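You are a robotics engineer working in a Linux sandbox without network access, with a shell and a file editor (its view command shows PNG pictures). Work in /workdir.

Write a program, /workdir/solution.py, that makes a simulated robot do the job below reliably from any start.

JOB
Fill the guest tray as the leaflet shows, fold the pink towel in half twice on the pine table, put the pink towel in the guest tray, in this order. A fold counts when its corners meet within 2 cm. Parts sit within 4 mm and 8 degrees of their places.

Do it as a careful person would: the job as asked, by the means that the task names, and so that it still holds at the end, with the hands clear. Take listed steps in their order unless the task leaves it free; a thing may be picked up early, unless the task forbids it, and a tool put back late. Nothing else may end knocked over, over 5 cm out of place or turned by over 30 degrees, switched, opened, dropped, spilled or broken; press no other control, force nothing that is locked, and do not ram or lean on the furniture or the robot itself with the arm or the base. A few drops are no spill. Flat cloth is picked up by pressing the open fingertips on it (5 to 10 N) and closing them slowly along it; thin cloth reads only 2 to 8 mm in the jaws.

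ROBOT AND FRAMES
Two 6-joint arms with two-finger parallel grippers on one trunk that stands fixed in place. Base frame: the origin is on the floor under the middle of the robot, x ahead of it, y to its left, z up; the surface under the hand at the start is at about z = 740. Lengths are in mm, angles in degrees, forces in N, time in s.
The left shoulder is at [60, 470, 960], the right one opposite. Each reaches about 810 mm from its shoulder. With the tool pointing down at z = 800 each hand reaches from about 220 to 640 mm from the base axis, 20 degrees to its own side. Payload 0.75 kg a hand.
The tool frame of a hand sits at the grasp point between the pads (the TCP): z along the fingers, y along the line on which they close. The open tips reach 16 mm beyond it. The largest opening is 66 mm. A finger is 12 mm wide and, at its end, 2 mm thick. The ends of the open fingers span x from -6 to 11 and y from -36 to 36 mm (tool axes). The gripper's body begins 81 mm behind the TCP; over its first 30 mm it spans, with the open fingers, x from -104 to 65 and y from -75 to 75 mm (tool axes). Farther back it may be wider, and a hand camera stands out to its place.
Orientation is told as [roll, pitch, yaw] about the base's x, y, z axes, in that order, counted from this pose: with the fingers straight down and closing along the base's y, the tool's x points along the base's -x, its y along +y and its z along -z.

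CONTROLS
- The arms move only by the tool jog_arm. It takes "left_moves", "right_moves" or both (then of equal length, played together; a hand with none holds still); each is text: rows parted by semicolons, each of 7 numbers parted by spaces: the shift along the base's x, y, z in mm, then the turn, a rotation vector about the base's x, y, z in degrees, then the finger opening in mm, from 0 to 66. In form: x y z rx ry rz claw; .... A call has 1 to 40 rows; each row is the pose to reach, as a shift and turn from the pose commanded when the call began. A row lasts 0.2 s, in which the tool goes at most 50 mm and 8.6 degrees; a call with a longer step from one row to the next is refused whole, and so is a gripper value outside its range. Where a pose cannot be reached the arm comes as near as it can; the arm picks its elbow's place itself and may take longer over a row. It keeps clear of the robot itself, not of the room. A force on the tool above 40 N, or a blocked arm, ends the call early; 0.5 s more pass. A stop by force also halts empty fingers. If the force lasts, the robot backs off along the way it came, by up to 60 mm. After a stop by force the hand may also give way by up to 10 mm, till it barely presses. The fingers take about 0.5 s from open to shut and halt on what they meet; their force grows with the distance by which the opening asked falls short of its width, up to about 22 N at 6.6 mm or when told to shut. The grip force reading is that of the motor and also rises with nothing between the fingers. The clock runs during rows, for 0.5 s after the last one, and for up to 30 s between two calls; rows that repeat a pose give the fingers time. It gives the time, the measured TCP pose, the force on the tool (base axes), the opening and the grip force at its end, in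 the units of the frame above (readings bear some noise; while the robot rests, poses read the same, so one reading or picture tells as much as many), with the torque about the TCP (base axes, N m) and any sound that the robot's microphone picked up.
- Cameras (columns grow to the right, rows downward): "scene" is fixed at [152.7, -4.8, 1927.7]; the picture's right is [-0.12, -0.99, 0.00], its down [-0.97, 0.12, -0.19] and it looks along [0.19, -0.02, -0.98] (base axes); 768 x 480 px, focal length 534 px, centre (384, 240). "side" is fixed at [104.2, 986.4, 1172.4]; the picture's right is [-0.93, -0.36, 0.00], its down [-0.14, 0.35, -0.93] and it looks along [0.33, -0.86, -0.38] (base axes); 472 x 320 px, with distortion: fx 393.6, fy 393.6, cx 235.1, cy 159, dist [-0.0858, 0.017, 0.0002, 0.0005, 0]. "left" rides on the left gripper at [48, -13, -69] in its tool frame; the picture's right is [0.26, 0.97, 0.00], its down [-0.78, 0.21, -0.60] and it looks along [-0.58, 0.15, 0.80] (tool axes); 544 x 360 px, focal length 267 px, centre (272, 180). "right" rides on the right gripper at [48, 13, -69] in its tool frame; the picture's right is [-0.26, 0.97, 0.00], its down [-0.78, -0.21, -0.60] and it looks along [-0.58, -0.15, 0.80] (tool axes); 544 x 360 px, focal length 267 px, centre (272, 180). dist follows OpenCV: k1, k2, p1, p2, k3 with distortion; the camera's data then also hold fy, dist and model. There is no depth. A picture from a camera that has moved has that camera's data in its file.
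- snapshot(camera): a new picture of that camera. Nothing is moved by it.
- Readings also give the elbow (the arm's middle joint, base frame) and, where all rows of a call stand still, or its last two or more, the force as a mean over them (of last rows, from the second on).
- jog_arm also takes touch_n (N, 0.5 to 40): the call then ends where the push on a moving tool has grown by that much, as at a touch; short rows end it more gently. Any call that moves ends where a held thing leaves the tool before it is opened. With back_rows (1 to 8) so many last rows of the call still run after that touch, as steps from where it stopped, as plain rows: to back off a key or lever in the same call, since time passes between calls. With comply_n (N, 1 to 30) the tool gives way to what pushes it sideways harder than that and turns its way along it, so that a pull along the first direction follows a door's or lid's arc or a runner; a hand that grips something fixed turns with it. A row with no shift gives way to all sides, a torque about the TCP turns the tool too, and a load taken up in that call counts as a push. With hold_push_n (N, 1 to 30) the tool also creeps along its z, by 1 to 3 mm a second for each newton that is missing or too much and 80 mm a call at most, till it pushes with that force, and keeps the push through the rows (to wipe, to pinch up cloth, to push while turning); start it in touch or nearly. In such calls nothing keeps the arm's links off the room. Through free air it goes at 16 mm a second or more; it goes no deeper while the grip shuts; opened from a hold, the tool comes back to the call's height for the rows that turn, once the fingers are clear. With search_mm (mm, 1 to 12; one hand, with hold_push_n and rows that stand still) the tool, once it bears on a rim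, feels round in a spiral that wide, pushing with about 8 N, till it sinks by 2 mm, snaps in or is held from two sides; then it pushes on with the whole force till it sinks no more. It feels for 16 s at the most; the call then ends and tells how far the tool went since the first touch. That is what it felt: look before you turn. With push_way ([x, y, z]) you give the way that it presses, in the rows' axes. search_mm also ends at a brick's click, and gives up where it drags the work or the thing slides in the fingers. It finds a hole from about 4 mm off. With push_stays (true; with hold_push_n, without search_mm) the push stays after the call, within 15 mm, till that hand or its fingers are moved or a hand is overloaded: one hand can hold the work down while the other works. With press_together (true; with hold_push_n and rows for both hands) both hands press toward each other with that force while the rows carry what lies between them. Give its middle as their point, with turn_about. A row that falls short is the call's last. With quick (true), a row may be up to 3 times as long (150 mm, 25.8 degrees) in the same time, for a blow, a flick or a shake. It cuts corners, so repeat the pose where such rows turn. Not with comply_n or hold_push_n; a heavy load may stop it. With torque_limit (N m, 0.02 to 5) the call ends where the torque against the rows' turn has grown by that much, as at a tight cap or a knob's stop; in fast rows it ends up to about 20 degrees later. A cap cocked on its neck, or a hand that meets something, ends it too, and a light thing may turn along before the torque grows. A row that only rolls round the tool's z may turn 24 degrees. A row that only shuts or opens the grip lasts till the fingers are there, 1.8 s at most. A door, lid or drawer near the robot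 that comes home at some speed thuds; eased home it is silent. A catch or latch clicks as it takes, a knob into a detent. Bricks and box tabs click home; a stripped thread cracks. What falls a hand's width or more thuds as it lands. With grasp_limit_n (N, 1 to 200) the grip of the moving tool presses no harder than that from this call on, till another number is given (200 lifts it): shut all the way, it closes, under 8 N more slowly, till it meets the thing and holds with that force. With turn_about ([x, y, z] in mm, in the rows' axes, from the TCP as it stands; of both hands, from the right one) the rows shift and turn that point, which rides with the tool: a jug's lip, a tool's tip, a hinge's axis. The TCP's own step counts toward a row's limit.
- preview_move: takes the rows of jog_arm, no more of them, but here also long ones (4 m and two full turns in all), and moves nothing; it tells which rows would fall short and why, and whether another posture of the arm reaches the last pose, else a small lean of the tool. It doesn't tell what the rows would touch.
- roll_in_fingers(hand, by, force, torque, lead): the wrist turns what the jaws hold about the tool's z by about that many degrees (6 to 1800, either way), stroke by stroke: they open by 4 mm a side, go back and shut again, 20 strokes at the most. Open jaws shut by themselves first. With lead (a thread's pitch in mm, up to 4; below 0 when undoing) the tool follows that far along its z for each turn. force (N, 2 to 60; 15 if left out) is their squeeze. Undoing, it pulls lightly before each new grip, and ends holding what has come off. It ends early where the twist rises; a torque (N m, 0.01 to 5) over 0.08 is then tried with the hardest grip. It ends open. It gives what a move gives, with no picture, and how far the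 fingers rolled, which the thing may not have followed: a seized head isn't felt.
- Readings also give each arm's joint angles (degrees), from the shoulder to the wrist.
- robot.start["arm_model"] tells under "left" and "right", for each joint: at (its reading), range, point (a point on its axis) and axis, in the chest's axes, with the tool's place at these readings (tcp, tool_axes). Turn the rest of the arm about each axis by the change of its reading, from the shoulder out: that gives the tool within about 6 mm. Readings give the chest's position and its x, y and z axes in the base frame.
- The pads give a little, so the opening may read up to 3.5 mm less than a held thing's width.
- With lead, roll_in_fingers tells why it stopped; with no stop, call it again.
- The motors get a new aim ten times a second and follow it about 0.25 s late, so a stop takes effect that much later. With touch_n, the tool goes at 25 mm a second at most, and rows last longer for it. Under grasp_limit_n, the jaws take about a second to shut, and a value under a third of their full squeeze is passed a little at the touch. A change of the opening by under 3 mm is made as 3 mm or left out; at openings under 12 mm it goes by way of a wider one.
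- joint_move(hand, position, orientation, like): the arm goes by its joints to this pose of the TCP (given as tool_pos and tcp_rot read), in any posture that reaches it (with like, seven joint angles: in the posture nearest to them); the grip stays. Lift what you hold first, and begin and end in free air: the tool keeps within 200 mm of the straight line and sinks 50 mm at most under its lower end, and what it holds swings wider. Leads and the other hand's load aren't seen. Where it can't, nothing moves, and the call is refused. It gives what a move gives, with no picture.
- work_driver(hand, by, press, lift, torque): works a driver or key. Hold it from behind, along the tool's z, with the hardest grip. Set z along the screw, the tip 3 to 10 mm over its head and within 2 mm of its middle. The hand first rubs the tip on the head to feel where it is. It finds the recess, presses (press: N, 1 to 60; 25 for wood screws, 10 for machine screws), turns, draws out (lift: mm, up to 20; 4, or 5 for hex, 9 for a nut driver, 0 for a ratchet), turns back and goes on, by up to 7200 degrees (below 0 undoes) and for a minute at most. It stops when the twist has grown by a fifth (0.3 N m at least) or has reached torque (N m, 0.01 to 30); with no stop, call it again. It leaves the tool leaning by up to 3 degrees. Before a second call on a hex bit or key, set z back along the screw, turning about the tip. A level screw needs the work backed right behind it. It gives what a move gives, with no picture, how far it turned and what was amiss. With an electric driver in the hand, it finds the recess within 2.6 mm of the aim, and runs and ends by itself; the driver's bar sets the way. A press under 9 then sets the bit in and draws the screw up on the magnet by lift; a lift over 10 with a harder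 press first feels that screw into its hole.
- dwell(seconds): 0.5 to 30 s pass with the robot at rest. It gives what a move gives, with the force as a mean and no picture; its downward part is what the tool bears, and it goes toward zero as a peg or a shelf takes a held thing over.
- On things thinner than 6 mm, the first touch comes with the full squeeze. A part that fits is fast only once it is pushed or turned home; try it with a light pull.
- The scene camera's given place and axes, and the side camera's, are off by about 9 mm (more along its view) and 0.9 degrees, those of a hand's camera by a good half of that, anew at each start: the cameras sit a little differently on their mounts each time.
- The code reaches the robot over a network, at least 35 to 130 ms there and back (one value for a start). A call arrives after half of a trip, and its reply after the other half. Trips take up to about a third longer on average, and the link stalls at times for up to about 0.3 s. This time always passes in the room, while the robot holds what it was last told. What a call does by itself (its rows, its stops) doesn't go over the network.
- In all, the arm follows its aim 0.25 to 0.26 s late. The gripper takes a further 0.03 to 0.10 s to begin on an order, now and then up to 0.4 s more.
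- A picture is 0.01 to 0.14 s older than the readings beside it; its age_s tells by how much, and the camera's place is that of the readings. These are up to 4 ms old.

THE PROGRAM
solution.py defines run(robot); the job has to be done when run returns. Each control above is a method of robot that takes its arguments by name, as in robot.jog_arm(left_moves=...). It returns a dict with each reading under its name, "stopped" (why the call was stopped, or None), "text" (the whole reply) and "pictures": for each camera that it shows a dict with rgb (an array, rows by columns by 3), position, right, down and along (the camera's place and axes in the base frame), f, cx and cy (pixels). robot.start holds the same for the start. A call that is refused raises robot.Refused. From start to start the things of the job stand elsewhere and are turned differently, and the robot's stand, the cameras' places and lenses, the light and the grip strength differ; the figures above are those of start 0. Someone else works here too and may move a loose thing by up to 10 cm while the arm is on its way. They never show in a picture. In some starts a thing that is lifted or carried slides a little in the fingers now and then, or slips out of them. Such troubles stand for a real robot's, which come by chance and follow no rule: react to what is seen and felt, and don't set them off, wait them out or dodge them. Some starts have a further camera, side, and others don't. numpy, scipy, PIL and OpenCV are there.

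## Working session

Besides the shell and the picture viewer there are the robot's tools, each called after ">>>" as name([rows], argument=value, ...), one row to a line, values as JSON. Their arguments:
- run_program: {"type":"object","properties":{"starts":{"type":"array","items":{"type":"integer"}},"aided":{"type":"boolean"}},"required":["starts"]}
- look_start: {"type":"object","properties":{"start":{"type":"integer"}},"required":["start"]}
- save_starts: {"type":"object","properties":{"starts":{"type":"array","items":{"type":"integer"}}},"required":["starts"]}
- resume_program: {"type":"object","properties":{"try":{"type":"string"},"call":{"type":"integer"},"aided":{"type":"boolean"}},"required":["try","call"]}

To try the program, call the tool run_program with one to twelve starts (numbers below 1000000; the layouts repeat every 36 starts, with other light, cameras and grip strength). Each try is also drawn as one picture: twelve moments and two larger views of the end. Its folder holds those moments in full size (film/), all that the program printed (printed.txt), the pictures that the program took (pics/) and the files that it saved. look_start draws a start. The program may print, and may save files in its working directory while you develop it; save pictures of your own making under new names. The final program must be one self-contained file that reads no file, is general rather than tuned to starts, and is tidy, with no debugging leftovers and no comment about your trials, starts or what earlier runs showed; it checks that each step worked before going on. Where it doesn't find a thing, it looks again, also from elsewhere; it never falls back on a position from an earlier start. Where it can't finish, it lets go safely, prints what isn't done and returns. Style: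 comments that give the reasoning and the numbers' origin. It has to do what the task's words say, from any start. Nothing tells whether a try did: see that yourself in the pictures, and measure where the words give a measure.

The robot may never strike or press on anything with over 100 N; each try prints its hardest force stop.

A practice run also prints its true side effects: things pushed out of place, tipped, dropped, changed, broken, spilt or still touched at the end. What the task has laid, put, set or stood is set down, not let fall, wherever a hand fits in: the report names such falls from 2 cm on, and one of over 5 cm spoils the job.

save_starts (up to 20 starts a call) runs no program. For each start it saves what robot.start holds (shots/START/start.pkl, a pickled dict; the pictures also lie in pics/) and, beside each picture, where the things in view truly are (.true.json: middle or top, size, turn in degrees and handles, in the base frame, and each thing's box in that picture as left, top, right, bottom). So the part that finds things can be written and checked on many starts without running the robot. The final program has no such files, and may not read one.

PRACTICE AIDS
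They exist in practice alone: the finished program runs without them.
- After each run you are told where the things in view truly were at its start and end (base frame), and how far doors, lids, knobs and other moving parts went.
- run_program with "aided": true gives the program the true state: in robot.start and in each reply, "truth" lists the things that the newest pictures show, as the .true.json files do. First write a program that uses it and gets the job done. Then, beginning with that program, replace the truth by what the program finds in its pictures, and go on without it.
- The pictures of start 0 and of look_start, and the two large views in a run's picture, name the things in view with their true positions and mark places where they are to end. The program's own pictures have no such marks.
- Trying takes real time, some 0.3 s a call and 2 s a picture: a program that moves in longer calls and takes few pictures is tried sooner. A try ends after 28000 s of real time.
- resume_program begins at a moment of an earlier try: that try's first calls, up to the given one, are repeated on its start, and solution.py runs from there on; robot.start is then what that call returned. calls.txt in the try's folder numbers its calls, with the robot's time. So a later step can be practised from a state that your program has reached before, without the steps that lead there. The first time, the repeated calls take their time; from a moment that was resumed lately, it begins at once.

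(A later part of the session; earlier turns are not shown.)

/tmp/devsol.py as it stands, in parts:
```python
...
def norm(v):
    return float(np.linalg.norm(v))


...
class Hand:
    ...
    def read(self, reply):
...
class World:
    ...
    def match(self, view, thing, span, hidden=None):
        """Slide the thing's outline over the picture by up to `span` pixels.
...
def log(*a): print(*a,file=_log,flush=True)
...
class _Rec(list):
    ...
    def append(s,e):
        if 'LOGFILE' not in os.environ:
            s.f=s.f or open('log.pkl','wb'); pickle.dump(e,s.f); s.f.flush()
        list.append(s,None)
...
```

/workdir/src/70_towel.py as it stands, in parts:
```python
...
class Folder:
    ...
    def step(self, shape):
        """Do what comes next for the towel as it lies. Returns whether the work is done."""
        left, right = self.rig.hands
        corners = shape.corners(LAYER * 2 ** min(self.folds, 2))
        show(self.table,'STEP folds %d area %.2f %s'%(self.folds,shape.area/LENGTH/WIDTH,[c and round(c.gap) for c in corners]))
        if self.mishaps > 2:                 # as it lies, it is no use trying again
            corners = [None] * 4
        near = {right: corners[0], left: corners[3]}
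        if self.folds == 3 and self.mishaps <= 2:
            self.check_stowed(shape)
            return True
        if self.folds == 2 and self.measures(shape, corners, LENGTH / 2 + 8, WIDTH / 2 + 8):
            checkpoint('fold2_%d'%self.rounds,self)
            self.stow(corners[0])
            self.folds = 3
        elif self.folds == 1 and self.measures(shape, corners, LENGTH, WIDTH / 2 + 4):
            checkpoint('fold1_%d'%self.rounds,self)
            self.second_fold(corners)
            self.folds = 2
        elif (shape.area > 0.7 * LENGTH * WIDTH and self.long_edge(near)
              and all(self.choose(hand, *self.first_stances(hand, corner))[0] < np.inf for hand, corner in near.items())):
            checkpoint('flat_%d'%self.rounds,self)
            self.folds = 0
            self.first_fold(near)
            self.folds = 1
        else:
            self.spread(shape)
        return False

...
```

View /workdir/view/a.png

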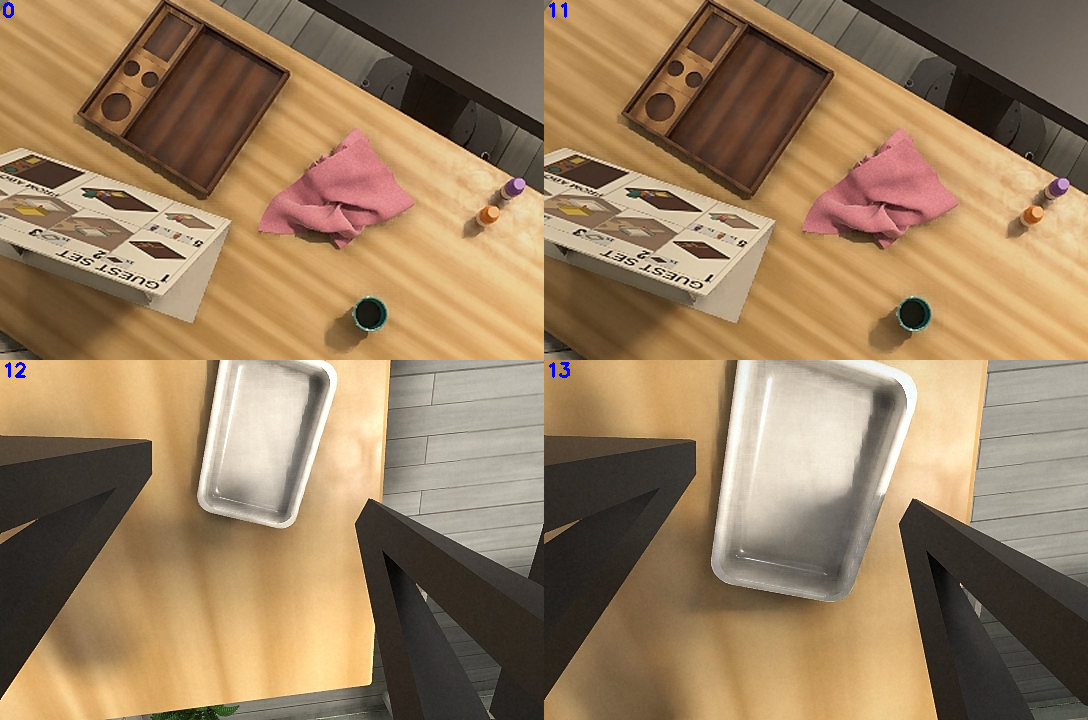

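```bash
cd /workdir; for s in 112 138 144 147 150 155 158 161 164; do echo "=== $s"; grep -E "FILLED|TRIAL|SEEN|FAILED|STOP|before|lifted|DONE|inside|pushed|STEP folds [123]" runs/084_start$s/log.txt | awk '/FILLED/{p=1} p' | sed -E "s/'//g; s/open 0\.[0-9]+ //; s/\[[0-9.]+, [0-9.]+\]$//; s/, /,/g; s/: /=/g; s/STEP folds/F/; s/area //" | cut -c1-150; done > /tmp/o.txt; wc /tmp/o.txt; head -c 29000 /tmp/o.txt
```

```text
  366  2633 22959 /tmp/o.txt
=== 112
FILLED 451.3
TRIAL {span=4,land1=33,aside=55,depth=36,brush=22,h2=17,drag=26}
F 1 0.53 [10,2,1,2] t602 pairs [21,-7,4] [-4,-17,5] 
  SEEN1 20 [[19,-7]] true 22 [[1,4],[22,-3]]
  SEEN1 19 [[5,18],[5,18],[4,16]] true 17 [[6,17],[2,0]]
F 2 0.27 [5,4,2,2] t640 stack [329,-9,743] [[5,-9,5],[-2,-8,18],[4,5,20]] max 14 
  SEEN2 22 [[19,-7],[0,3],[4,9],[-2,-5],[-2,-5],[-1,-6]] true 14 [[1,4],[6,-5],[-1,-4],[5,9]]
  before [329,-9,3] [[5,-9,5],[-2,-8,18],[4,5,20]] max 14
  pushed rim 6 dz 0.1
  lifted 8.7 stayed 0.00  [328,30,84] [[6,4,22],[2,9,29],[10,14,23]] max 17
F 3 0.28 [7,5,1,13] t683 stack [290,-164,748] [[-14,-13,5],[-14,-10,14],[0,-17,17]] max 19 
  inside [-116.2  -75.4] [118.8  88.2] 1.12
  SEEN3 19 [[-2,18],[-14,6],[-15,4]] true 19 [[2,19],[-12,6],[-12,9],[2,2]]
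DONE t687 stack [290,-164,748] [[-14,-13,5],[-14,-10,14],[0,-17,17]] max 19 
FAILED again
F 3 0.28 [7,5,0,13] t691 stack [290,-164,748] [[-14,-13,5],[-14,-10,14],[0,-17,17]] max 19 
STOP stopped in row 27 (right hand)=the held thing left the tool; the commanded pose is now the measured one
STOP stopped in row 2 (right hand)=the held thing left the tool; the commanded pose is now the measured one
FAILED the towel had to be fetched
TRIAL {span=16,land1=28,aside=40,depth=36,brush=38,h2=17,drag=16}
F 1 0.52 [4,1,1,6] t909 pairs [-5,-9,7] [-7,-17,2] 
  SEEN1 10 [[2,-10]] true 10 [[9,0],[4,-9]]
  SEEN1 18 [[9,16],[8,15],[7,14]] true 18 [[10,15],[3,-2]]
F 2 0.27 [4,0,0,2] t948 stack [337,-10,743] [[-8,-9,6],[-6,-16,16],[3,-2,24]] max 17 
  SEEN2 20 [[2,-10],[5,-11],[11,-4],[2,-19],[3,-20],[4,-20]] true 17 [[10,-1],[2,-10],[4,-17],[13,-3]]
  before [337,-10,3] [[-8,-9,6],[-6,-16,16],[3,-2,24]] max 17
  pushed rim 3 dz 0.2
  lifted 9.0 stayed 0.00  [336,30,88] [[-5,6,18],[-1,7,37],[8,13,36]] max 15
F 3 0.27 [1,5,0,7] t991 stack [289,-166,748] [[-12,-2,7],[-19,-5,15],[-15,-16,21]] max 22 
  inside [-121.8  -76.8] [114.5  81.5] 1.08
  SEEN3 14 [[-4,14],[-5,13],[-5,11]] true 22 [[16,19],[4,17],[-3,14],[1,3]]
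DONE t995 stack [289,-166,748] [[-12,-2,7],[-19,-5,15],[-15,-16,21]] max 22 
FAILED again
F 3 0.27 [1,5,0,7] t999 stack [289,-166,748] [[-12,-2,7],[-19,-5,15],[-15,-16,21]] max 22 
FAILED the towel had to be fetched
FAILED the towel has not opened
TRIAL {span=4,land1=33,aside=40,depth=36,brush=38,h2=24,drag=16}
F 1 0.52 [9,0,2,7] t1353 pairs [17,-5,6] [-7,-12,4] 
  SEEN1 16 [[15,-6]] true 18 [[3,0],[20,-5]]
  SEEN1 16 [[7,13],[7,12],[1,-2]] true 14 [[9,11],[2,-1]]
F 2 0.26 [4,1,1,2] t1392 stack [321,-8,743] [[-1,-8,5],[0,-11,11],[8,2,20]] max 15 
  SEEN2 17 [[15,-6],[8,-2],[9,4],[-2,-5],[1,-11],[3,-11]] true 15 [[2,2],[1,-6],[2,-9],[10,4]]
  before [321,-8,3] [[-1,-8,5],[0,-11,11],[8,2,20]] max 15
  pushed rim 6 dz 0.4
  lifted 8.7 stayed 0.00  [321,28,80] [[1,5,21],[3,7,32],[11,13,30]] max 17
F 3 0.26 [5,4,0,2] t1435 stack [294,-168,748] [[-14,2,4],[-14,-1,11],[-1,-3,18]] max 14 
  inside [-112.8  -73.5] [118.6  76.1] 1.06
  SEEN3 15 [[-14,6],[-14,6],[-15,5]] true 14 [[4,6],[-10,8],[-10,5],[3,3]]
DONE t1439 stack [294,-168,748] [[-14,2,4],[-14,-1,11],[-1,-3,18]] max 14 
=== 138
FILLED 446.5
FAILED the towel has not opened
TRIAL {span=16,land1=28,aside=55,depth=36,brush=22,h2=24,drag=26}
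F 1 0.52 [4,1,2,6] t758 pairs [-1,-8,7] [-7,-11,3] 
  SEEN1 12 [[4,-11]] true 8 [[3,3],[2,-5]]
  SEEN1 16 [[9,10],[8,10],[0,-3]] true 13 [[5,16],[-2,5]]
F 2 0.27 [6,3,2,3] t796 stack [330,-14,743] [[-2,-10,5],[-2,-18,19],[10,5,37]] max 26 
  SEEN2 29 [[4,-11],[25,-10],[24,-4],[4,-25],[4,-25],[6,-26]] true 26 [[2,-1],[0,-11],[0,-19],[12,4]]
FAILED its corners lie 29 mm apart
F 2 0.27 [6,3,2,2] t806 stack [330,-14,743] [[-2,-10,5],[-2,-18,19],[10,5,37]] max 26 
TRIAL {span=16,land1=33,aside=40,depth=36,brush=38,h2=24,drag=26}
F 1 0.53 [4,1,2,0] t985 pairs [-1,-4,6] [-2,-12,5] 
  SEEN1 8 [[1,-8]] true 4 [[1,3],[0,-1]]
  SEEN1 14 [[5,13],[3,12],[2,10]] true 12 [[0,18],[-2,6]]
F 2 0.27 [4,0,1,1] t1024 stack [320,-6,743] [[-2,-4,6],[-6,-9,12],[0,3,17]] max 13 
  SEEN2 15 [[1,-8],[3,-6],[4,0],[-2,-13],[0,-14],[1,-14]] true 13 [[2,1],[0,-3],[-4,-8],[2,4]]
  before [320,-6,3] [[-2,-4,6],[-6,-9,12],[0,3,17]] max 13
  pushed rim 8 dz 1.2
  lifted 8.6 stayed 0.00  [317,37,84] [[3,2,25],[3,4,37],[7,10,36]] max 12
F 3 0.28 [0,6,2,6] t1067 stack [294,-219,748] [[-19,-6,3],[-20,-9,12],[-14,-11,18]] max 22 
  inside [-118.4  -78.7] [118.1  76.9] 1.13
  SEEN3 9 [[-7,6],[-7,6],[-7,6]] true 22 [[13,18],[-6,12],[-7,9],[-1,7]]
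DONE t1071 stack [294,-219,748] [[-19,-6,3],[-20,-9,12],[-14,-11,18]] max 22 
FAILED again
F 3 0.28 [1,6,3,6] t1074 stack [294,-219,748] [[-19,-6,3],[-20,-9,12],[-14,-11,18]] max 22 
FAILED the towel had to be fetched
TRIAL {span=4,land1=33,aside=40,depth=30,brush=22,h2=17,drag=16}
F 1 0.53 [10,1,2,1] t1255 pairs [12,-4,6] [0,-14,13] 
  SEEN1 31 [[29,-10]] true 13 [[-1,3],[11,-1]]
FAILED its corners lie 31 mm apart
F 1 0.53 [10,1,2,1] t1264 pairs [12,-4,6] [0,-14,13] 
TRIAL {span=16,land1=33,aside=55,depth=36,brush=22,h2=24,drag=26}
F 1 0.52 [4,2,3,0] t1440 pairs [-1,-5,7] [1,-12,11] 
  SEEN1 5 [[-1,-5]] true 5 [[-1,4],[-2,-1]]
  SEEN1 14 [[0,14],[-1,13],[-1,12]] true 12 [[-4,19],[-3,7]]
F 2 0.27 [3,1,2,1] t1478 stack [320,-4,743] [[-1,-4,5],[-3,-10,11],[-4,6,17]] max 16 
  SEEN2 19 [[-1,-5],[-1,1],[-4,7],[-2,-11],[-1,-11],[0,-12]] true 16 [[0,5],[-1,1],[-3,-5],[-4,11]]
  before [320,-4,3] [[-1,-4,5],[-3,-10,11],[-4,6,17]] max 16
  pushed rim 7 dz 1.1
  lifted 8.8 stayed 0.00  [318,39,82] [[0,3,20],[3,3,35],[-2,14,25]] max 14
F 3 0.29 [4,7,1,7] t1521 stack [294,-211,748] [[-16,-3,4],[-21,-8,8],[-5,-2,17]] max 22 
  inside [-120.2  -73.7] [119.6  84. ] 1.14
  SEEN3 19 [[-12,-1],[-17,-5],[-18,-6]] true 22 [[3,8],[-13,5],[-18,0],[-2,6]]
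DONE t1524 stack [294,-211,748] [[-16,-3,4],[-21,-8,8],[-5,-2,17]] max 22 
=== 144
FILLED 461.0
FAILED no two opposite corners of the towel were found
FAILED the left hand has lost the towel
TRIAL {span=4,land1=33,aside=55,depth=30,brush=22,h2=17,drag=16}
F 1 0.52 [2,2,1,1] t1133 pairs [1,0,6] [1,-9,7] 
  SEEN1 7 [[5,-5]] true 1 [[1,0],[2,0]]
  SEEN1 8 [[-3,8],[-3,7],[-4,7]] true 9 [[-2,11],[-1,2]]
F 2 0.27 [3,7,3,2] t1172 stack [302,3,743] [[0,0,5],[-4,-16,11],[-7,-4,21]] max 16 
  SEEN2 21 [[5,-5],[2,-13],[-3,-7],[-1,-19],[-1,-19],[2,-21]] true 16 [[1,0],[1,0],[-3,-16],[-6,-4]]
  before [302,3,3] [[0,0,5],[-4,-16,11],[-7,-4,21]] max 16
  pushed rim 5 dz 5.2
  lifted 6.4 stayed 0.95 MISS [283,11,3] [[11,35,71],[2,39,95],[-2,48,99]] max 48
FAILED the right hand fell short of its aim
F 2 0.28 [None,9,4,1] t1207 stack [281,12,743] [[2,2,5],[-9,-10,8],[-18,4,19]] max 20 
STOP stopped in row 19 (left hand)=the held thing left the tool; the commanded pose is now the measured one
FAILED stopped in row 19 (left hand)=the held thing left the tool; the commanded pose is now the measured one
TRIAL {span=16,land1=33,aside=40,depth=36,brush=38,h2=17,drag=16}
F 1 0.52 [5,2,1,1] t1467 pairs [-5,-6,13] [8,-16,6] 
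  SEEN1 16 [[8,-14]] true 8 [[7,-1],[2,-7]]
  SEEN1 18 [[-7,17],[-7,16],[-8,16]] true 18 [[-8,21],[0,5]]
F 2 0.27 [5,2,4,2] t1506 stack [325,0,743] [[-5,-8,6],[-10,-15,11],[-7,5,26]] max 20 
  SEEN2 21 [[8,-14],[15,-4],[5,1],[0,-17],[1,-18],[3,-19]] true 20 [[7,1],[2,-7],[-3,-14],[0,6]]
  before [325,0,3] [[-5,-8,6],[-10,-15,11],[-7,5,26]] max 20
  pushed rim 3 dz 5.2
  lifted 9.0 stayed 0.00  [322,45,90] [[0,4,19],[-1,2,36],[-1,11,31]] max 11
F 3 0.27 [2,2,1,3] t1550 stack [293,-219,748] [[-14,-4,5],[-24,-3,10],[-16,-7,18]] max 24 
  inside [-126.6  -72. ] [118.6  90. ] 1.09
  SEEN3 10 [[-8,6],[-9,5],[-9,4]] true 24 [[14,11],[0,7],[-10,8],[-2,4]]
DONE t1554 stack [293,-219,748] [[-14,-4,5],[-24,-3,10],[-16,-7,18]] max 24 
=== 147
FILLED 418.7
FAILED no two opposite corners of the towel were found
STOP stopped in row 12 (left hand)=the force on the tool passed its limit at 42 N (the readings are from after the stop); the commanded pose is now th
FAILED stopped in row 12 (left hand)=the force on the tool passed its limit at 42 N (the readings are from after the stop); the commanded pose is now 
STOP stopped in row 14 (left hand)=the force on the tool passed its limit at 40 N (the readings are from after the stop); the commanded pose is now th
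FAILED stopped in row 14 (left hand)=the force on the tool passed its limit at 40 N (the readings are from after the stop); the commanded pose is now 
TRIAL {span=4,land1=33,aside=40,depth=36,brush=22,h2=24,drag=26}
F 1 0.52 [4,3,1,1] t699 pairs [11,-1,5] [1,-14,1] 
  SEEN1 11 [[10,-4]] true 11 [[-5,-2],[6,-3]]
  SEEN1 15 [[1,15],[0,14],[0,13]] true 14 [[-1,14],[0,0]]
F 2 0.26 [2,1,2,1] t737 stack [316,-10,743] [[6,-2,7],[1,-2,13],[2,7,23]] max 10 
  SEEN2 15 [[10,-4],[3,-1],[3,5],[-4,1],[1,-3],[3,-5]] true 10 [[-5,-1],[1,-3],[-4,-3],[-3,6]]
  before [316,-10,3] [[6,-2,7],[1,-2,13],[2,7,23]] max 10
  pushed rim 2 dz 3.2
  lifted 8.8 stayed 0.00  [319,28,81] [[6,9,18],[6,13,22],[9,17,27]] max 19
F 3 0.26 [7,3,1,4] t780 stack [354,-322,748] [[-10,-5,7],[-9,-7,13],[-5,-7,19]] max 11 
  inside [-100.7  -64.6] [126.  86.] 1.05
  SEEN3 12 [[3,7],[-6,2],[-7,0]] true 11 [[0,7],[-10,2],[-9,0],[-5,0]]
DONE t783 stack [354,-322,748] [[-10,-5,7],[-9,-7,13],[-5,-7,19]] max 11 
FAILED again
F 3 0.26 [7,3,1,4] t786 stack [354,-322,748] [[-10,-5,7],[-9,-7,13],[-5,-7,19]] max 11 
FAILED the towel had to be fetched
FAILED the left hand has lost the towel
STOP stopped in row 9 (right hand)=the force on the tool passed its limit at 40 N (the readings are from after the stop); the commanded pose is now th
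FAILED stopped in row 9 (right hand)=the force on the tool passed its limit at 40 N (the readings are from after the stop); the commanded pose is now 
FAILED the towel has not opened
TRIAL {span=4,land1=28,aside=55,depth=36,brush=38,h2=24,drag=26}
F 1 0.52 [7,2,1,5] t1243 pairs [6,-11,8] [-8,-15,8] 
  SEEN1 12 [[6,-11]] true 13 [[-4,3],[2,-8]]
  SEEN1 18 [[7,16],[6,15],[6,14]] true 17 [[6,15],[-2,0]]
F 2 0.28 [6,0,3,2] t1280 stack [321,-6,743] [[0,-12,5],[3,-16,11],[13,1,33]] max 20 
  SEEN2 25 [[6,-11],[17,-5],[22,1],[-1,-8],[4,-15],[6,-16]] true 20 [[-3,3],[-3,-9],[0,-13],[10,4]]
  before [321,-6,3] [[0,-12,5],[3,-16,11],[13,1,33]] max 20
  pushed rim 5 dz 3.4
  lifted 8.6 stayed 0.00  [319,35,86] [[12,3,30],[16,7,43],[13,18,2]] max 22
F 3 0.28 [4,1,1,None] t1324 stack [323,-325,748] [[22,14,0],[-5,-16,6],[44,-11,17]] max 49 
  inside [-127.9  -81.4] [115.6  86.8] 1.13
  SEEN3 48 [[-45,14],[-46,13],[-46,13]] true 49 [[-48,14],[-26,28],[-53,-2],[-4,3]]
FAILED its corners lie 48 mm apart
=== 150
FILLED 470.0
TRIAL {span=4,land1=28,aside=55,depth=30,brush=38,h2=17,drag=16}
F 1 0.53 [4,4,3,5] t676 pairs [2,-7,5] [0,-13,5] 
  SEEN1 12 [[5,-11]] true 7 [[5,3],[7,-4]]
  SEEN1 15 [[2,14],[1,14],[0,12]] true 13 [[-5,18],[-5,5]]
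F 2 0.29 [1,None,4,5] t715 stack [332,-3,743] [[-1,-9,4],[-10,-25,7],[-5,-15,19]] max 27 
TRIAL {span=4,land1=28,aside=40,depth=30,brush=38,h2=17,drag=26}
F 1 0.53 [5,4,4,4] t839 pairs [-1,-4,6] [0,-15,6] 
  SEEN1 8 [[4,-7]] true 4 [[7,3],[6,-1]]
  SEEN1 15 [[1,15],[1,15],[0,13]] true 15 [[-5,20],[-5,5]]
F 2 0.28 [2,None,6,5] t878 stack [333,-6,743] [[-1,-4,5],[-6,-25,8],[-5,-13,18]] max 26 
TRIAL {span=4,land1=28,aside=55,depth=36,brush=38,h2=24,drag=26}
F 1 0.53 [5,5,4,11] t1001 pairs [0,-9,6] [-8,-18,2] 
  SEEN1 12 [[4,-11]] true 9 [[5,4],[5,-5]]
  SEEN1 22 [[10,17],[10,16],[0,-3]] true 20 [[4,22],[-4,4]]
F 2 0.27 [0,7,6,4] t1040 stack [332,-9,743] [[-1,-10,5],[-1,-20,17],[7,0,24]] max 22 
  SEEN2 27 [[4,-11],[15,-11],[15,-5],[2,-25],[3,-26],[5,-26]] true 22 [[4,2],[3,-8],[3,-18],[11,2]]
  before [332,-9,3] [[-1,-10,5],[-1,-20,17],[7,0,24]] max 22
  pushed rim 22 dz 3.8
  lifted 12.9 stayed 0.00  [331,45,79] [[0,-13,1],[0,-21,5],[8,-10,26]] max 21
FAILED its layers did not come evenly between the fingers
F 2 0.26 [6,4,6,5] t1075 stack [313,-6,743] [[17,-17,5],[15,-9,6],[15,-9,27]] max 24 
FAILED the towel has not opened
TRIAL {span=16,land1=33,aside=55,depth=36,brush=22,h2=24,drag=26}
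F 1 0.52 [8,5,3,5] t1379 pairs [13,-5,6] [-1,-11,9] 
  SEEN1 30 [[27,-14]] true 14 [[2,3],[15,-2]]
  SEEN1 11 [[-1,11],[-4,10],[-4,9]] true 11 [[-10,15],[-11,4]]
F 2 0.27 [0,4,2,4] t1418 stack [337,-15,744] [[7,-8,9],[2,-9,18],[0,6,28]] max 16 
  SEEN2 30 [[27,-14],[10,-2],[5,3],[6,-13],[7,-14],[8,-14]] true 16 [[2,4],[9,-4],[4,-5],[2,10]]
FAILED its corners lie 30 mm apart
=== 155
FILLED 420.4
TRIAL {span=16,land1=28,aside=55,depth=36,brush=38,h2=17,drag=26}
F 1 0.52 [4,1,1,1] t571 pairs [0,-4,9] [-5,-12,6] 
  SEEN1 6 [[0,-6]] true 4 [[-1,2],[-1,-2]]
  SEEN1 12 [[4,11],[4,11],[3,10]] true 13 [[4,10],[-1,-2]]
F 2 0.27 [6,3,5,3] t609 stack [327,-9,743] [[-5,-5,5],[-5,-10,16],[5,5,31]] max 18 
  SEEN2 20 [[0,-6],[9,-4],[11,2],[-3,-12],[-3,-13],[-1,-14]] true 18 [[0,0],[-5,-5],[-5,-10],[5,5]]
  before [327,-9,3] [[-5,-5,5],[-5,-10,16],[5,5,31]] max 18
  pushed rim 1 dz 1.9
  lifted 6.8 stayed 1.00 MISS [322,-6,3] [[-5,46,92],[0,54,113],[4,60,98]] max 60
FAILED its layers did not come evenly between the fingers
F 2 0.27 [7,4,6,2] t644 stack [323,-6,743] [[-5,-5,5],[-1,-12,16],[-1,8,19]] max 20 
TRIAL {span=4,land1=33,aside=55,depth=36,brush=22,h2=24,drag=26}
F 1 0.53 [6,0,2,2] t792 pairs [1,-5,10] [-3,-16,8] 
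  SEEN1 11 [[4,-10]] true 5 [[1,-3],[2,-8]]
  SEEN1 17 [[4,16],[4,16],[3,15]] true 16 [[3,17],[0,1]]
F 2 0.28 [4,4,6,3] t830 stack [329,-14,743] [[1,-6,5],[-2,-17,12],[4,-10,18]] max 17 
  SEEN2 23 [[4,-10],[5,-20],[7,-14],[1,-21],[2,-22],[3,-22]] true 17 [[1,-3],[2,-9],[-1,-20],[5,-13]]
  before [329,-14,3] [[1,-6,5],[-2,-17,12],[4,-10,18]] max 17
  pushed rim 10 dz 3.7
  lifted 10.0 stayed 0.93 MISS [326,-21,3] [[2,57,77],[0,54,88],[5,50,131]] max 57
FAILED its layers did not come evenly between the fingers
F 2 0.27 [8,1,5,3] t866 stack [324,-24,743] [[7,0,7],[5,-12,8],[3,-14,20]] max 15 
TRIAL {span=16,land1=33,aside=55,depth=30,brush=22,h2=24,drag=26}
F 1 0.52 [6,1,1,5] t1040 pairs [6,-10,5] [-12,-16,1] 
  SEEN1 18 [[12,-14]] true 12 [[6,-1],[12,-11]]
  SEEN1 20 [[11,16],[11,16],[0,-1]] true 20 [[10,15],[-2,-1]]
F 2 0.29 [5,1,5,4] t1078 stack [334,-5,743] [[2,-11,5],[0,-17,13],[21,-6,36]] max 24 
  SEEN2 38 [[12,-14],[34,-17],[33,-11],[6,-19],[6,-20],[9,-21]] true 24 [[4,-1],[6,-12],[4,-18],[25,-7]]
FAILED its corners lie 38 mm apart
F 2 0.29 [5,1,5,4] t1087 stack [334,-5,743] [[2,-11,5],[0,-17,13],[21,-6,36]] max 24 
TRIAL {span=4,land1=28,aside=40,depth=30,brush=22,h2=17,drag=16}
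F 1 0.52 [5,1,2,4] t1262 pairs [0,-3,6] [6,13,0] 
  SEEN1 9 [[0,-9]] true 3 [[-1,-3],[-1,-6]]
  SEEN1 14 [[7,13],[6,12],[6,11]] true 14 [[1,-1],[7,12]]
F 2 0.27 [4,2,4,2] t1301 stack [323,-15,743] [[1,-3,6],[-4,-14,11],[1,-3,23]] max 15 
  SEEN2 23 [[0,-9],[-2,-17],[3,-10],[-4,-22],[-3,-22],[-2,-23]] true 15 [[-1,-6],[0,-9],[-5,-20],[0,-9]]
  before [323,-15,3] [[1,-3,6],[-4,-14,11],[1,-3,23]] max 15
  pushed rim -2 dz 1.7
  lifted 8.4 stayed 0.00  [323,28,84] [[3,8,16],[-1,5,33],[-2,12,36]] max 12
F 3 0.27 [0,4,0,3] t1343 stack [295,-225,748] [[-8,-2,5],[-18,1,11],[-13,2,21]] max 18 
  inside [-115.7  -71.4] [120.3  77.8] 1.06
  SEEN3 4 [[-3,1],[-3,0],[-4,-1]] true 18 [[13,1],[5,-1],[-5,2],[0,3]]
DONE t1347 stack [295,-225,748] [[-8,-2,5],[-18,1,11],[-13,2,21]] max 18 
=== 158
FILLED 439.4
TRIAL {span=16,land1=28,aside=40,depth=36,brush=22,h2=17,drag=26}
F 1 0.52 [3,1,1,7] t648 pairs [1,-7,8] [-7,-14,2] 
  SEEN1 9 [[0,-9]] true 7 [[-1,7],[0,0]]
  SEEN1 17 [[11,12],[11,12],[2,-2]] true 16 [[5,19],[-2,5]]
F 2 0.27 [10,3,2,0] t687 stack [327,2,743] [[-2,-9,5],[6,-21,16],[15,0,25]] max 23 
  SEEN2 23 [[0,-9],[15,-5],[16,1],[-5,-6],[7,-21],[7,-21]] true 23 [[-2,9],[-4,0],[4,-12],[13,9]]
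  before [327,2,3] [[-2,-9,5],[6,-21,16],[15,0,25]] max 23
  pushed rim 10 dz 3.6
  lifted 8.8 stayed 0.00  [325,40,86] [[-4,4,19],[9,8,44],[17,14,33]] max 23
F 3 0.28 [1,2,1,None] t731 stack [293,-213,748] [[-15,-2,5],[-28,-17,14],[-16,-28,18]] max 33 
  inside [-130.6  -81.7] [114.1  87.3] 1.12
  SEEN3 27 [[0,27],[-12,14],[-13,12]] true 33 [[17,36],[2,34],[-11,19],[1,8]]
DONE t735 stack [293,-213,748] [[-15,-2,5],[-28,-17,14],[-16,-28,18]] max 33 
FAILED again
F 3 0.28 [1,2,1,None] t738 stack [293,-213,748] [[-15,-2,5],[-28,-17,14],[-16,-28,18]] max 33 
FAILED the towel had to be fetched
TRIAL {span=4,land1=28,aside=55,depth=36,brush=38,h2=17,drag=16}
F 1 0.52 [5,2,1,4] t951 pairs [-4,-3,4] [-5,-12,7] 
  SEEN1 11 [[-1,-11]] true 5 [[4,1],[0,-2]]
  SEEN1 12 [[5,11],[5,11],[4,10]] true 13 [[-1,18],[-6,6]]
F 2 0.27 [4,6,1,1] t990 stack [325,-6,743] [[-7,-5,4],[-7,-9,11],[-3,1,20]] max 11 
  SEEN2 17 [[-1,-11],[1,-11],[4,-5],[-1,-15],[0,-15],[3,-17]] true 11 [[5,1],[-2,-4],[-2,-8],[2,2]]
  before [325,-6,3] [[-7,-5,4],[-7,-9,11],[-3,1,20]] max 11
  pushed rim 6 dz 3.5
  lifted 8.8 stayed 0.00  [318,38,86] [[-3,5,17],[-2,7,32],[-2,12,33]] max 12
F 3 0.27 [1,4,1,7] t1033 stack [292,-227,748] [[-12,5,2],[-18,1,11],[-11,4,18]] max 18 
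  inside [-121.6  -78.9] [111.5  75.7] 1.08
  SEEN3 7 [[-1,2],[-6,-2],[-6,-3]] true 18 [[14,3],[2,8],[-4,4],[3,7]]
DONE t1037 stack [292,-227,748] [[-12,5,2],[-18,1,11],[-11,4,18]] max 18 
FAILED again
F 3 0.27 [1,3,1,7] t1040 stack [292,-227,748] [[-12,5,2],[-18,1,11],[-11,4,18]] max 18 
FAILED the towel had to be fetched
TRIAL {span=16,land1=28,aside=55,depth=30,brush=38,h2=24,drag=16}
F 1 0.51 [5,1,0,4] t1232 pairs [-1,-12,5] [-5,-21,17] 
  SEEN1 19 [[4,-19]] true 12 [[5,3],[4,-9]]
  SEEN1 23 [[4,22],[3,22],[2,20]] true 22 [[-2,29],[-7,8]]
F 2 0.27 [5,2,3,3] t1271 stack [332,-4,743] [[-9,-27,1],[-4,-13,2],[-5,-20,15]] max 28 
  SEEN2 35 [[4,-19],[17,-26],[19,-20],[-7,-22],[-1,-31],[5,-35]] true 28 [[3,2],[-6,-25],[-1,-11],[-2,-18]]
FAILED its corners lie 35 mm apart
F 2 0.27 [5,2,3,3] t1280 stack [332,-4,743] [[-9,-27,1],[-4,-13,2],[-5,-20,15]] max 28 
TRIAL {span=16,land1=28,aside=55,depth=30,brush=22,h2=24,drag=16}
F 1 0.52 [5,1,0,6] t1403 pairs [-4,-11,3] [-7,-16,15] 
  SEEN1 16 [[4,-16]] true 12 [[8,4],[4,-7]]
  SEEN1 16 [[6,15],[6,15],[5,14]] true 17 [[1,22],[-6,6]]
F 2 0.27 [3,5,4,4] t1441 stack [338,-4,743] [[-8,-12,2],[-9,-19,6],[2,-9,26]] max 21 
  SEEN2 24 [[4,-16],[9,-21],[13,-15],[-2,-23],[-1,-23],[0,-24]] true 21 [[7,3],[-1,-9],[-2,-16],[9,-6]]
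  before [338,-4,3] [[-8,-12,2],[-9,-19,6],[2,-9,26]] max 21
  pushed rim 9 dz 7.4
  lifted 7.6 stayed 0.54 MISS [340,-5,3] [[-7,-10,3],[-12,58,65],[2,54,131]] max 68
FAILED its layers did not come evenly between the fingers
=== 161
FILLED 495.2
TRIAL {span=4,land1=28,aside=55,depth=30,brush=38,h2=17,drag=16}
F 1 0.53 [4,2,2,4] t644 pairs [0,-5,7] [-4,-12,8] 
  SEEN1 11 [[1,-11]] true 5 [[-4,-2],[-4,-7]]
  SEEN1 14 [[4,13],[4,13],[3,12]] true 13 [[-1,10],[-5,-2]]
F 2 0.28 [3,None,2,1] t682 stack [324,-13,743] [[-6,-25,3],[-1,-6,5],[1,-14,19]] max 26 
FAILED the towel has not opened
STOP stopped in row 10 (right hand)=the force on the tool passed its limit at 40 N (the readings are from after the stop); the commanded pose is now t
FAILED stopped in row 10 (right hand)=the force on the tool passed its limit at 40 N (the readings are from after the stop); the commanded pose is now
TRIAL {span=16,land1=33,aside=55,depth=30,brush=38,h2=17,drag=26}
F 1 0.53 [4,2,2,3] t931 pairs [3,-9,7] [-4,-13,8] 
  SEEN1 10 [[1,-10]] true 9 [[-3,1],[0,-8]]
  SEEN1 13 [[1,13],[1,12],[0,11]] true 14 [[-3,11],[-7,-2]]
F 2 0.28 [4,None,2,1] t969 stack [323,-10,743] [[1,-9,4],[-3,-23,11],[2,-12,16]] max 23 
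TRIAL {span=16,land1=33,aside=40,depth=36,brush=38,h2=17,drag=16}
F 1 0.53 [5,2,3,5] t1090 pairs [5,-9,2] [-4,-14,9] 
  SEEN1 11 [[4,-10]] true 10 [[0,0],[5,-9]]
  SEEN1 16 [[3,15],[3,15],[1,13]] true 15 [[-1,13],[-5,-1]]
F 2 0.27 [2,2,3,1] t1129 stack [325,0,743] [[2,-10,4],[0,-15,14],[4,4,18]] max 19 
  SEEN2 20 [[4,-10],[7,-1],[8,5],[4,-14],[5,-15],[6,-16]] true 19 [[-1,2],[1,-8],[-1,-13],[3,6]]
  before [325,0,3] [[2,-10,4],[0,-15,14],[4,4,18]] max 19
  pushed rim 6 dz -0.2
  lifted 9.2 stayed 0.00  [328,40,91] [[1,7,18],[4,6,30],[4,15,23]] max 16
F 3 0.28 [4,2,3,5] t1173 stack [340,-264,748] [[-7,-4,4],[-11,-10,13],[4,-9,18]] max 15 
  inside [-121.6  -79.1] [116.7  86.6] 1.10
FAILED a corner of the towel is not where it was
F 3 0.28 [4,2,2,5] t1180 stack [340,-264,748] [[-7,-4,4],[-11,-10,13],[4,-9,18]] max 15 
  inside [-121.6  -79.4] [116.7  86.8] 1.10
  SEEN3 14 [[-12,6],[-13,6],[-13,6]] true 15 [[-8,12],[-15,8],[-19,2],[-4,3]]
DONE t1183 stack [340,-264,748] [[-7,-4,4],[-11,-10,13],[4,-9,18]] max 15 
FAILED again
F 3 0.28 [4,2,2,5] t1187 stack [340,-264,748] [[-7,-4,4],[-11,-10,13],[4,-9,18]] max 15 
FAILED the towel had to be fetched
=== 164
FILLED 444.0
STOP stopped in row 9 (right hand)=the force on the tool passed its limit at 40 N (the readings are from after the stop); the commanded pose is now th
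FAILED stopped in row 9 (right hand)=the force on the tool passed its limit at 40 N (the readings are from after the stop); the commanded pose is now 
TRIAL {span=4,land1=33,aside=40,depth=36,brush=38,h2=24,drag=26}
F 1 0.53 [5,3,2,1] t996 pairs [6,-1,17] [-2,-15,9] 
  SEEN1 14 [[11,-8]] true 6 [[0,-2],[6,-3]]
  SEEN1 16 [[3,16],[3,16],[2,14]] true 15 [[-1,17],[-3,2]]
F 2 0.27 [8,0,4,1] t1034 stack [302,3,743] [[4,-2,8],[0,-5,15],[1,6,19]] max 11 
  SEEN2 14 [[11,-8],[4,-4],[4,2],[1,-3],[5,-11],[8,-12]] true 11 [[-1,-3],[3,-5],[-1,-8],[0,3]]
  before [302,3,3] [[4,-2,8],[0,-5,15],[1,6,19]] max 11
  pushed rim 4 dz 1.6
  lifted 9.0 stayed 0.00  [291,45,81] [[6,4,9],[9,6,22],[12,11,21]] max 16
F 3 0.28 [1,1,2,None] t1077 stack [316,-170,748] [[-6,-12,10],[-8,-17,19],[11,-20,26]] max 23 
  inside [-139.7  -73.3] [97.  91.9] 1.11
  SEEN3 26 [[-18,19],[-19,18],[-24,6]] true 23 [[-22,21],[-28,9],[-30,4],[-11,1]]
DONE t1083 stack [316,-170,748] [[-6,-12,10],[-8,-17,19],[11,-20,26]] max 23 
FAILED again
F 3 0.28 [1,1,2,None] t1087 stack [316,-170,748] [[-6,-12,10],[-8,-17,19],[11,-20,26]] max 23 
FAILED the towel had to be fetched
FAILED no two opposite corners of the towel were found
TRIAL {span=16,land1=28,aside=40,depth=30,brush=22,h2=24,drag=26}
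F 1 0.51 [6,3,2,1] t1378 pairs [-24,2,2] [-4,-6,9] 
  SEEN1 13 [[-11,-5]] true 24 [[8,-5],[-16,-3]]
  SEEN1 9 [[4,6],[4,6],[0,-2]] true 7 [[1,8],[-3,2]]
F 2 0.28 [4,None,1,0] t1418 stack [340,-9,743] [[-24,1,0],[-28,-19,2],[-28,-2,21]] max 34 
TRIAL {span=4,land1=28,aside=40,depth=36,brush=22,h2=17,drag=26}
F 1 0.52 [4,3,1,3] t1598 pairs [-5,2,8] [-2,-13,6] 
  SEEN1 5 [[2,-4]] true 5 [[4,-3],[-1,-1]]
  SEEN1 14 [[3,14],[2,13],[1,12]] true 13 [[-1,15],[-3,2]]
F 2 0.27 [3,1,3,1] t1638 stack [331,-6,743] [[-6,1,6],[-13,-3,13],[-10,5,20]] max 13 
  SEEN2 9 [[2,-4],[-2,-5],[-2,1],[-6,-6],[-6,-7],[-4,-8]] true 13 [[3,-2],[-3,-1],[-10,-5],[-7,3]]
  before [331,-6,3] [[-6,1,6],[-13,-3,13],[-10,5,20]] max 13
  pushed rim 4 dz 1.2
  lifted 9.0 stayed 0.00  [327,35,88] [[-4,5,8],[-8,8,23],[-6,13,26]] max 14
F 3 0.27 [1,2,2,3] t1682 stack [339,-175,748] [[-5,1,6],[-8,4,13],[1,7,20]] max 9 
  inside [-116.  -71.] [116.7  91.5] 1.08
  SEEN3 8 [[-6,-1],[-7,-2],[-7,-3]] true 9 [[-4,-3],[-9,-2],[-12,1],[-3,4]]
DONE t1687 stack [339,-175,748] [[-5,1,6],[-8,4,13],[1,7,20]] max 9 
```

```bash
cd /workdir; cat > dev/reg.py <<'E'
import re,glob,sys,numpy as np
np.set_printoptions(linewidth=220,suppress=True,precision=1)
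rows=[]
for f in sorted(g for r in sys.argv[1:] for g in glob.glob('/workdir/runs/%s_start*/log.txt'%r)):
    r=None
    for l in open(f):
        if l.startswith('TRIAL'): r=eval(l[6:]); r['s']=int(f.split('start')[1].split('/')[0]); rows.append(r)
        if r is None: continue
        m=re.match(r'STEP folds 1.*pairs (\[.*?\]) (\[.*?\])',l)
        if m and 'R' not in r: r['R'],r['L']=np.array(eval(m[1])),np.array(eval(m[2]))
        m=re.match(r'STEP folds ([23]).*stack (\[.*?\]) (\[\[.*?\]\]) max (\d+)',l)
        if m and 'S'+m[1] not in r: r['S'+m[1]]=np.array(eval(m[3])); r['P'+m[1]]=np.array(eval(m[2])); r['g'+m[1]]=int(m[4])
        m=re.match(r'  SEEN([123]) (\d+) (\[\[.*?\]\]) true (\d+) (\[.*\])',l)
        if m: r.setdefault('seen'+m[1],[]).append((int(m[2]),np.array(eval(m[3])),int(m[4]),np.array(eval(m[5]))))
        m=re.match(r'  pushed rim (-?\d+) dz (\S+)',l)
        if m: r['rim'],r['dz']=int(m[1]),float(m[2])
        m=re.match(r'  lifted (\S+) stayed (\S+) (MISS)?',l)
        if m: r['w'],r['miss']=float(m[1]),bool(m[3])
        m=re.match(r'  hover (\w+) (\d) \[(.*?)\] err (\[.*\])',l)
        if m: r['hov'+m[1]]=(int(m[2]),eval(m[4]))
def fit(name,y,xs,rs):
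    rs=[r for r in rs if all(k in r for k in xs if isinstance(k,str))]
    Y=[];X=[]
    for r in rs:
        try: v=y(r); x=[r[k] if isinstance(k,str) else k[1](r) for k in xs]
        except (KeyError,IndexError): continue
        Y.append(v);X.append(x)
    Y=np.array(Y,float);X=np.array(X,float).reshape(len(Y),-1);m=X.mean(0);A=np.c_[np.ones(len(Y)),X-m]
    b=np.linalg.lstsq(A,Y,rcond=None)[0];res=Y-A@b;s=np.sqrt(res@res/max(1,len(Y)-A.shape[1]));se=s*np.sqrt(np.diag(np.linalg.pinv(A.T@A)))
    print('%-10s n%d mean %.1f sd %.1f res %.1f |'%(name,len(Y),b[0],Y.std(),s),' '.join('%s(%.0f) %.2f±%.2f'%(k if isinstance(k,str) else k[0],mm,bb,e) for k,mm,bb,e in zip(xs,m,b[1:],se[1:])))
E
cat > /tmp/a.py <<'E'
exec(open('/workdir/dev/reg.py').read())
for r in rows:
    print(r['s'],[r[k] for k in ('span','land1','aside','depth','brush','h2','drag')],'R',r['R'][:2] if 'R' in r else '','L',r['L'][:2] if 'L' in r else '',r['S2'].tolist() if 'S2' in r else '',r.get('g2'),r.get('hovright'))
for n,k in (('Rx',lambda r:r['R'][0]),('Ry',lambda r:r['R'][1]),('Lx',lambda r:r['L'][0]),('Ly',lambda r:r['L'][1])): fit(n,k,['span','land1'],rows)
ok=[r for r in rows if 'S2' in r]
def inner(r):
    return r['S2'][1:][:,:2]
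F=['aside','depth','brush','h2']
Ly=('Ly',lambda r:r['L'][1]);Lx=('Lx',lambda r:r['L'][0]);Ry=('Ry',lambda r:r['R'][1]);Rx=('Rx',lambda r:r['R'][0])
def L3(r):
    a=r['S2'][:2]; k=np.argmax([np.linalg.norm(v[:2]-r['R'][:2]) for v in a]); return a[k]
for sub in (ok,[r for r in ok if r['depth']==36]):
  G=[f for f in F if len({r[f] for r in sub})>1]
  fit('L3y',lambda r:L3(r)[1],G+[Ly,Ry],sub); fit('L4y',lambda r:r['S2'][2][1],G+[Ly,Ry],sub); fit('L3-4y',lambda r:L3(r)[1]-r['S2'][2][1],G+[Ly,Ry],sub)
  fit('L3x',lambda r:L3(r)[0],G+[Lx,Rx],sub); fit('L4x',lambda r:r['S2'][2][0],G+[Lx,Rx],sub); fit('L4z',lambda r:r['S2'][2][2],G,sub); fit('gap',lambda r:r['g2'],G,sub)
E
python3 /tmp/a.py 084
```

```text
112 [4, 33, 55, 36, 22, 17, 26] R [21 -7] L [ -4 -17] [[5, -9, 5], [-2, -8, 18], [4, 5, 20]] 14 (2, [[-5, -2, -3]])
112 [16, 28, 40, 36, 38, 17, 16] R [-5 -9] L [ -7 -17] [[-8, -9, 6], [-6, -16, 16], [3, -2, 24]] 17 (2, [[-4, -2, -3]])
112 [4, 33, 40, 36, 38, 24, 16] R [17 -5] L [ -7 -12] [[-1, -8, 5], [0, -11, 11], [8, 2, 20]] 15 (2, [[-6, 1, -5]])
138 [16, 28, 55, 36, 22, 24, 26] R [-1 -8] L [ -7 -11] [[-2, -10, 5], [-2, -18, 19], [10, 5, 37]] 26 (2, [[0, -5, -4]])
138 [16, 33, 40, 36, 38, 24, 26] R [-1 -4] L [ -2 -12] [[-2, -4, 6], [-6, -9, 12], [0, 3, 17]] 13 (2, [[-1, -3, -3]])
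138 [4, 33, 40, 30, 22, 17, 16] R [12 -4] L [  0 -14]  None (2, [[1, -5, -3]])
138 [16, 33, 55, 36, 22, 24, 26] R [-1 -5] L [  1 -12] [[-1, -4, 5], [-3, -10, 11], [-4, 6, 17]] 16 (2, [[-1, -6, -3]])
144 [4, 33, 55, 30, 22, 17, 16] R [1 0] L [ 1 -9] [[0, 0, 5], [-4, -16, 11], [-7, -4, 21]] 16 (2, [[-1, 0, -3]])
144 [16, 33, 40, 36, 38, 17, 16] R [-5 -6] L [  8 -16] [[-5, -8, 6], [-10, -15, 11], [-7, 5, 26]] 20 (2, [[-4, 0, -3]])
147 [4, 33, 40, 36, 22, 24, 26] R [11 -1] L [  1 -14] [[6, -2, 7], [1, -2, 13], [2, 7, 23]] 10 (2, [[0, 1, -6]])
147 [4, 28, 55, 36, 38, 24, 26] R [  6 -11] L [ -8 -15] [[0, -12, 5], [3, -16, 11], [13, 1, 33]] 20 (2, [[1, 0, -3]])
150 [4, 28, 55, 30, 38, 17, 16] R [ 2 -7] L [  0 -13] [[-1, -9, 4], [-10, -25, 7], [-5, -15, 19]] 27 (2, [[-4, -5, -3]])
150 [4, 28, 40, 30, 38, 17, 26] R [-1 -4] L [  0 -15] [[-1, -4, 5], [-6, -25, 8], [-5, -13, 18]] 26 (2, [[-4, -4, -3]])
150 [4, 28, 55, 36, 38, 24, 26] R [ 0 -9] L [ -8 -18] [[-1, -10, 5], [-1, -20, 17], [7, 0, 24]] 22 (2, [[-4, -5, -3]])
150 [16, 33, 55, 36, 22, 24, 26] R [13 -5] L [ -1 -11] [[7, -8, 9], [2, -9, 18], [0, 6, 28]] 16 (2, [[-3, -6, -4]])
155 [16, 28, 55, 36, 38, 17, 26] R [ 0 -4] L [ -5 -12] [[-5, -5, 5], [-5, -10, 16], [5, 5, 31]] 18 (2, [[-1, -2, -3]])
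155 [4, 33, 55, 36, 22, 24, 26] R [ 1 -5] L [ -3 -16] [[1, -6, 5], [-2, -17, 12], [4, -10, 18]] 17 (2, [[0, 2, -3]])
155 [16, 33, 55, 30, 22, 24, 26] R [  6 -10] L [-12 -16] [[2, -11, 5], [0, -17, 13], [21, -6, 36]] 24 (2, [[-1, 0, -3]])
155 [4, 28, 40, 30, 22, 17, 16] R [ 0 -3] L [ 6 13] [[1, -3, 6], [-4, -14, 11], [1, -3, 23]] 15 (2, [[-2, 3, -3]])
158 [16, 28, 40, 36, 22, 17, 26] R [ 1 -7] L [ -7 -14] [[-2, -9, 5], [6, -21, 16], [15, 0, 25]] 23 (2, [[0, -6, -3]])
158 [4, 28, 55, 36, 38, 17, 16] R [-4 -3] L [ -5 -12] [[-7, -5, 4], [-7, -9, 11], [-3, 1, 20]] 11 (2, [[-2, -3, -3]])
158 [16, 28, 55, 30, 38, 24, 16] R [ -1 -12] L [ -5 -21] [[-9, -27, 1], [-4, -13, 2], [-5, -20, 15]] 28 (2, [[-1, -6, -3]])
158 [16, 28, 55, 30, 22, 24, 16] R [ -4 -11] L [ -7 -16] [[-8, -12, 2], [-9, -19, 6], [2, -9, 26]] 21 (2, [[-1, -6, -3]])
161 [4, 28, 55, 30, 38, 17, 16] R [ 0 -5] L [ -4 -12] [[-6, -25, 3], [-1, -6, 5], [1, -14, 19]] 26 (2, [[0, -1, -12]])
161 [16, 33, 55, 30, 38, 17, 26] R [ 3 -9] L [ -4 -13] [[1, -9, 4], [-3, -23, 11], [2, -12, 16]] 23 (2, [[5, -3, -3]])
161 [16, 33, 40, 36, 38, 17, 16] R [ 5 -9] L [ -4 -14] [[2, -10, 4], [0, -15, 14], [4, 4, 18]] 19 (2, [[4, -2, -4]])
164 [4, 33, 40, 36, 38, 24, 26] R [ 6 -1] L [ -2 -15] [[4, -2, 8], [0, -5, 15], [1, 6, 19]] 11 (2, [[0, 1, -3]])
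164 [16, 28, 40, 30, 22, 24, 26] R [-24   2] L [-4 -6] [[-24, 1, 0], [-28, -19, 2], [-28, -2, 21]] 34 (2, [[2, 2, -4]])
164 [4, 28, 40, 36, 22, 17, 26] R [-5  2] L [ -2 -13] [[-6, 1, 6], [-13, -3, 13], [-10, 5, 20]] 13 (2, [[2, 1, -3]])
Rx         n29 mean 1.8 sd 8.1 res 6.5 | span(10) -0.48±0.20 land1(30) 1.79±0.49
Ry         n29 mean -5.5 sd 3.7 res 3.6 | span(10) -0.23±0.11 land1(30) 0.19±0.27
Lx         n29 mean -3.1 sd 4.2 res 4.2 | span(10) -0.15±0.13 land1(30) 0.45±0.31
Ly         n29 mean -12.9 sd 5.7 res 5.9 | span(10) -0.12±0.18 land1(30) -0.29±0.44
L3y        n28 mean -14.9 sd 6.8 res 4.5 | aside(49) 0.01±0.13 depth(34) 1.57±0.32 brush(31) -0.07±0.12 h2(20) 0.26±0.26 Ly(-13) 0.15±0.18 Ry(-6) 0.70±0.28
L4y        n28 mean -1.7 sd 7.6 res 4.1 | aside(49) -0.07±0.12 depth(34) 2.18±0.29 brush(31) -0.15±0.11 h2(20) 0.09±0.24 Ly(-13) 0.28±0.17 Ry(-6) 0.27±0.26
L3-4y      n28 mean -13.1 sd 4.2 res 4.3 | aside(49) 0.08±0.13 depth(34) -0.61±0.31 brush(31) 0.08±0.12 h2(20) 0.17±0.25 Ly(-13) -0.13±0.17 Ry(-6) 0.43±0.27
L3x        n28 mean -4.6 sd 6.1 res 4.3 | aside(49) 0.03±0.12 depth(34) 0.44±0.32 brush(31) -0.04±0.11 h2(20) -0.10±0.26 Lx(-3) -0.17±0.22 Rx(1) 0.52±0.11
L4x        n28 mean 1.0 sd 8.9 res 6.5 | aside(49) 0.01±0.19 depth(34) 0.33±0.47 brush(31) -0.03±0.16 h2(20) -0.21±0.39 Lx(-3) -1.05±0.33 Rx(1) 0.58±0.17
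L4z        n28 mean 22.6 sd 5.8 res 5.8 | aside(49) 0.18±0.15 depth(34) 0.41±0.40 brush(31) -0.16±0.14 h2(20) 0.16±0.33
gap        n28 mean 19.3 sd 5.9 res 5.0 | aside(49) 0.05±0.13 depth(34) -1.25±0.34 brush(31) 0.11±0.12 h2(20) 0.24±0.29
L3y        n18 mean -11.5 sd 5.4 res 4.2 | aside(48) 0.03±0.15 brush(31) 0.10±0.14 h2(21) 0.16±0.30 Ly(-14) 0.13±0.52 Ry(-5) 1.32±0.37
L4y        n18 mean 2.7 sd 4.0 res 4.3 | aside(48) -0.07±0.15 brush(31) 0.00±0.14 h2(21) -0.09±0.30 Ly(-14) 0.72±0.52 Ry(-5) 0.17±0.37
L3-4y      n18 mean -14.2 sd 4.6 res 4.1 | aside(48) 0.09±0.15 brush(31) 0.09±0.13 h2(21) 0.25±0.29 Ly(-14) -0.58±0.50 Ry(-5) 1.14±0.36
L3x        n18 mean -2.7 sd 4.4 res 3.8 | aside(48) -0.07±0.13 brush(31) -0.10±0.12 h2(21) 0.33±0.28 Lx(-3) -0.40±0.25 Rx(3) 0.24±0.13
L4x        n18 mean 2.9 sd 6.3 res 4.9 | aside(48) -0.05±0.17 brush(31) -0.03±0.16 h2(21) 0.25±0.35 Lx(-3) -1.15±0.31 Rx(3) 0.17±0.16
L4z        n18 mean 23.3 sd 5.6 res 6.0 | aside(48) 0.28±0.20 brush(31) 0.04±0.18 h2(21) -0.04±0.42
gap        n18 mean 16.7 sd 4.3 res 4.7 | aside(48) 0.15±0.15 brush(31) 0.01±0.14 h2(21) -0.11±0.33
```

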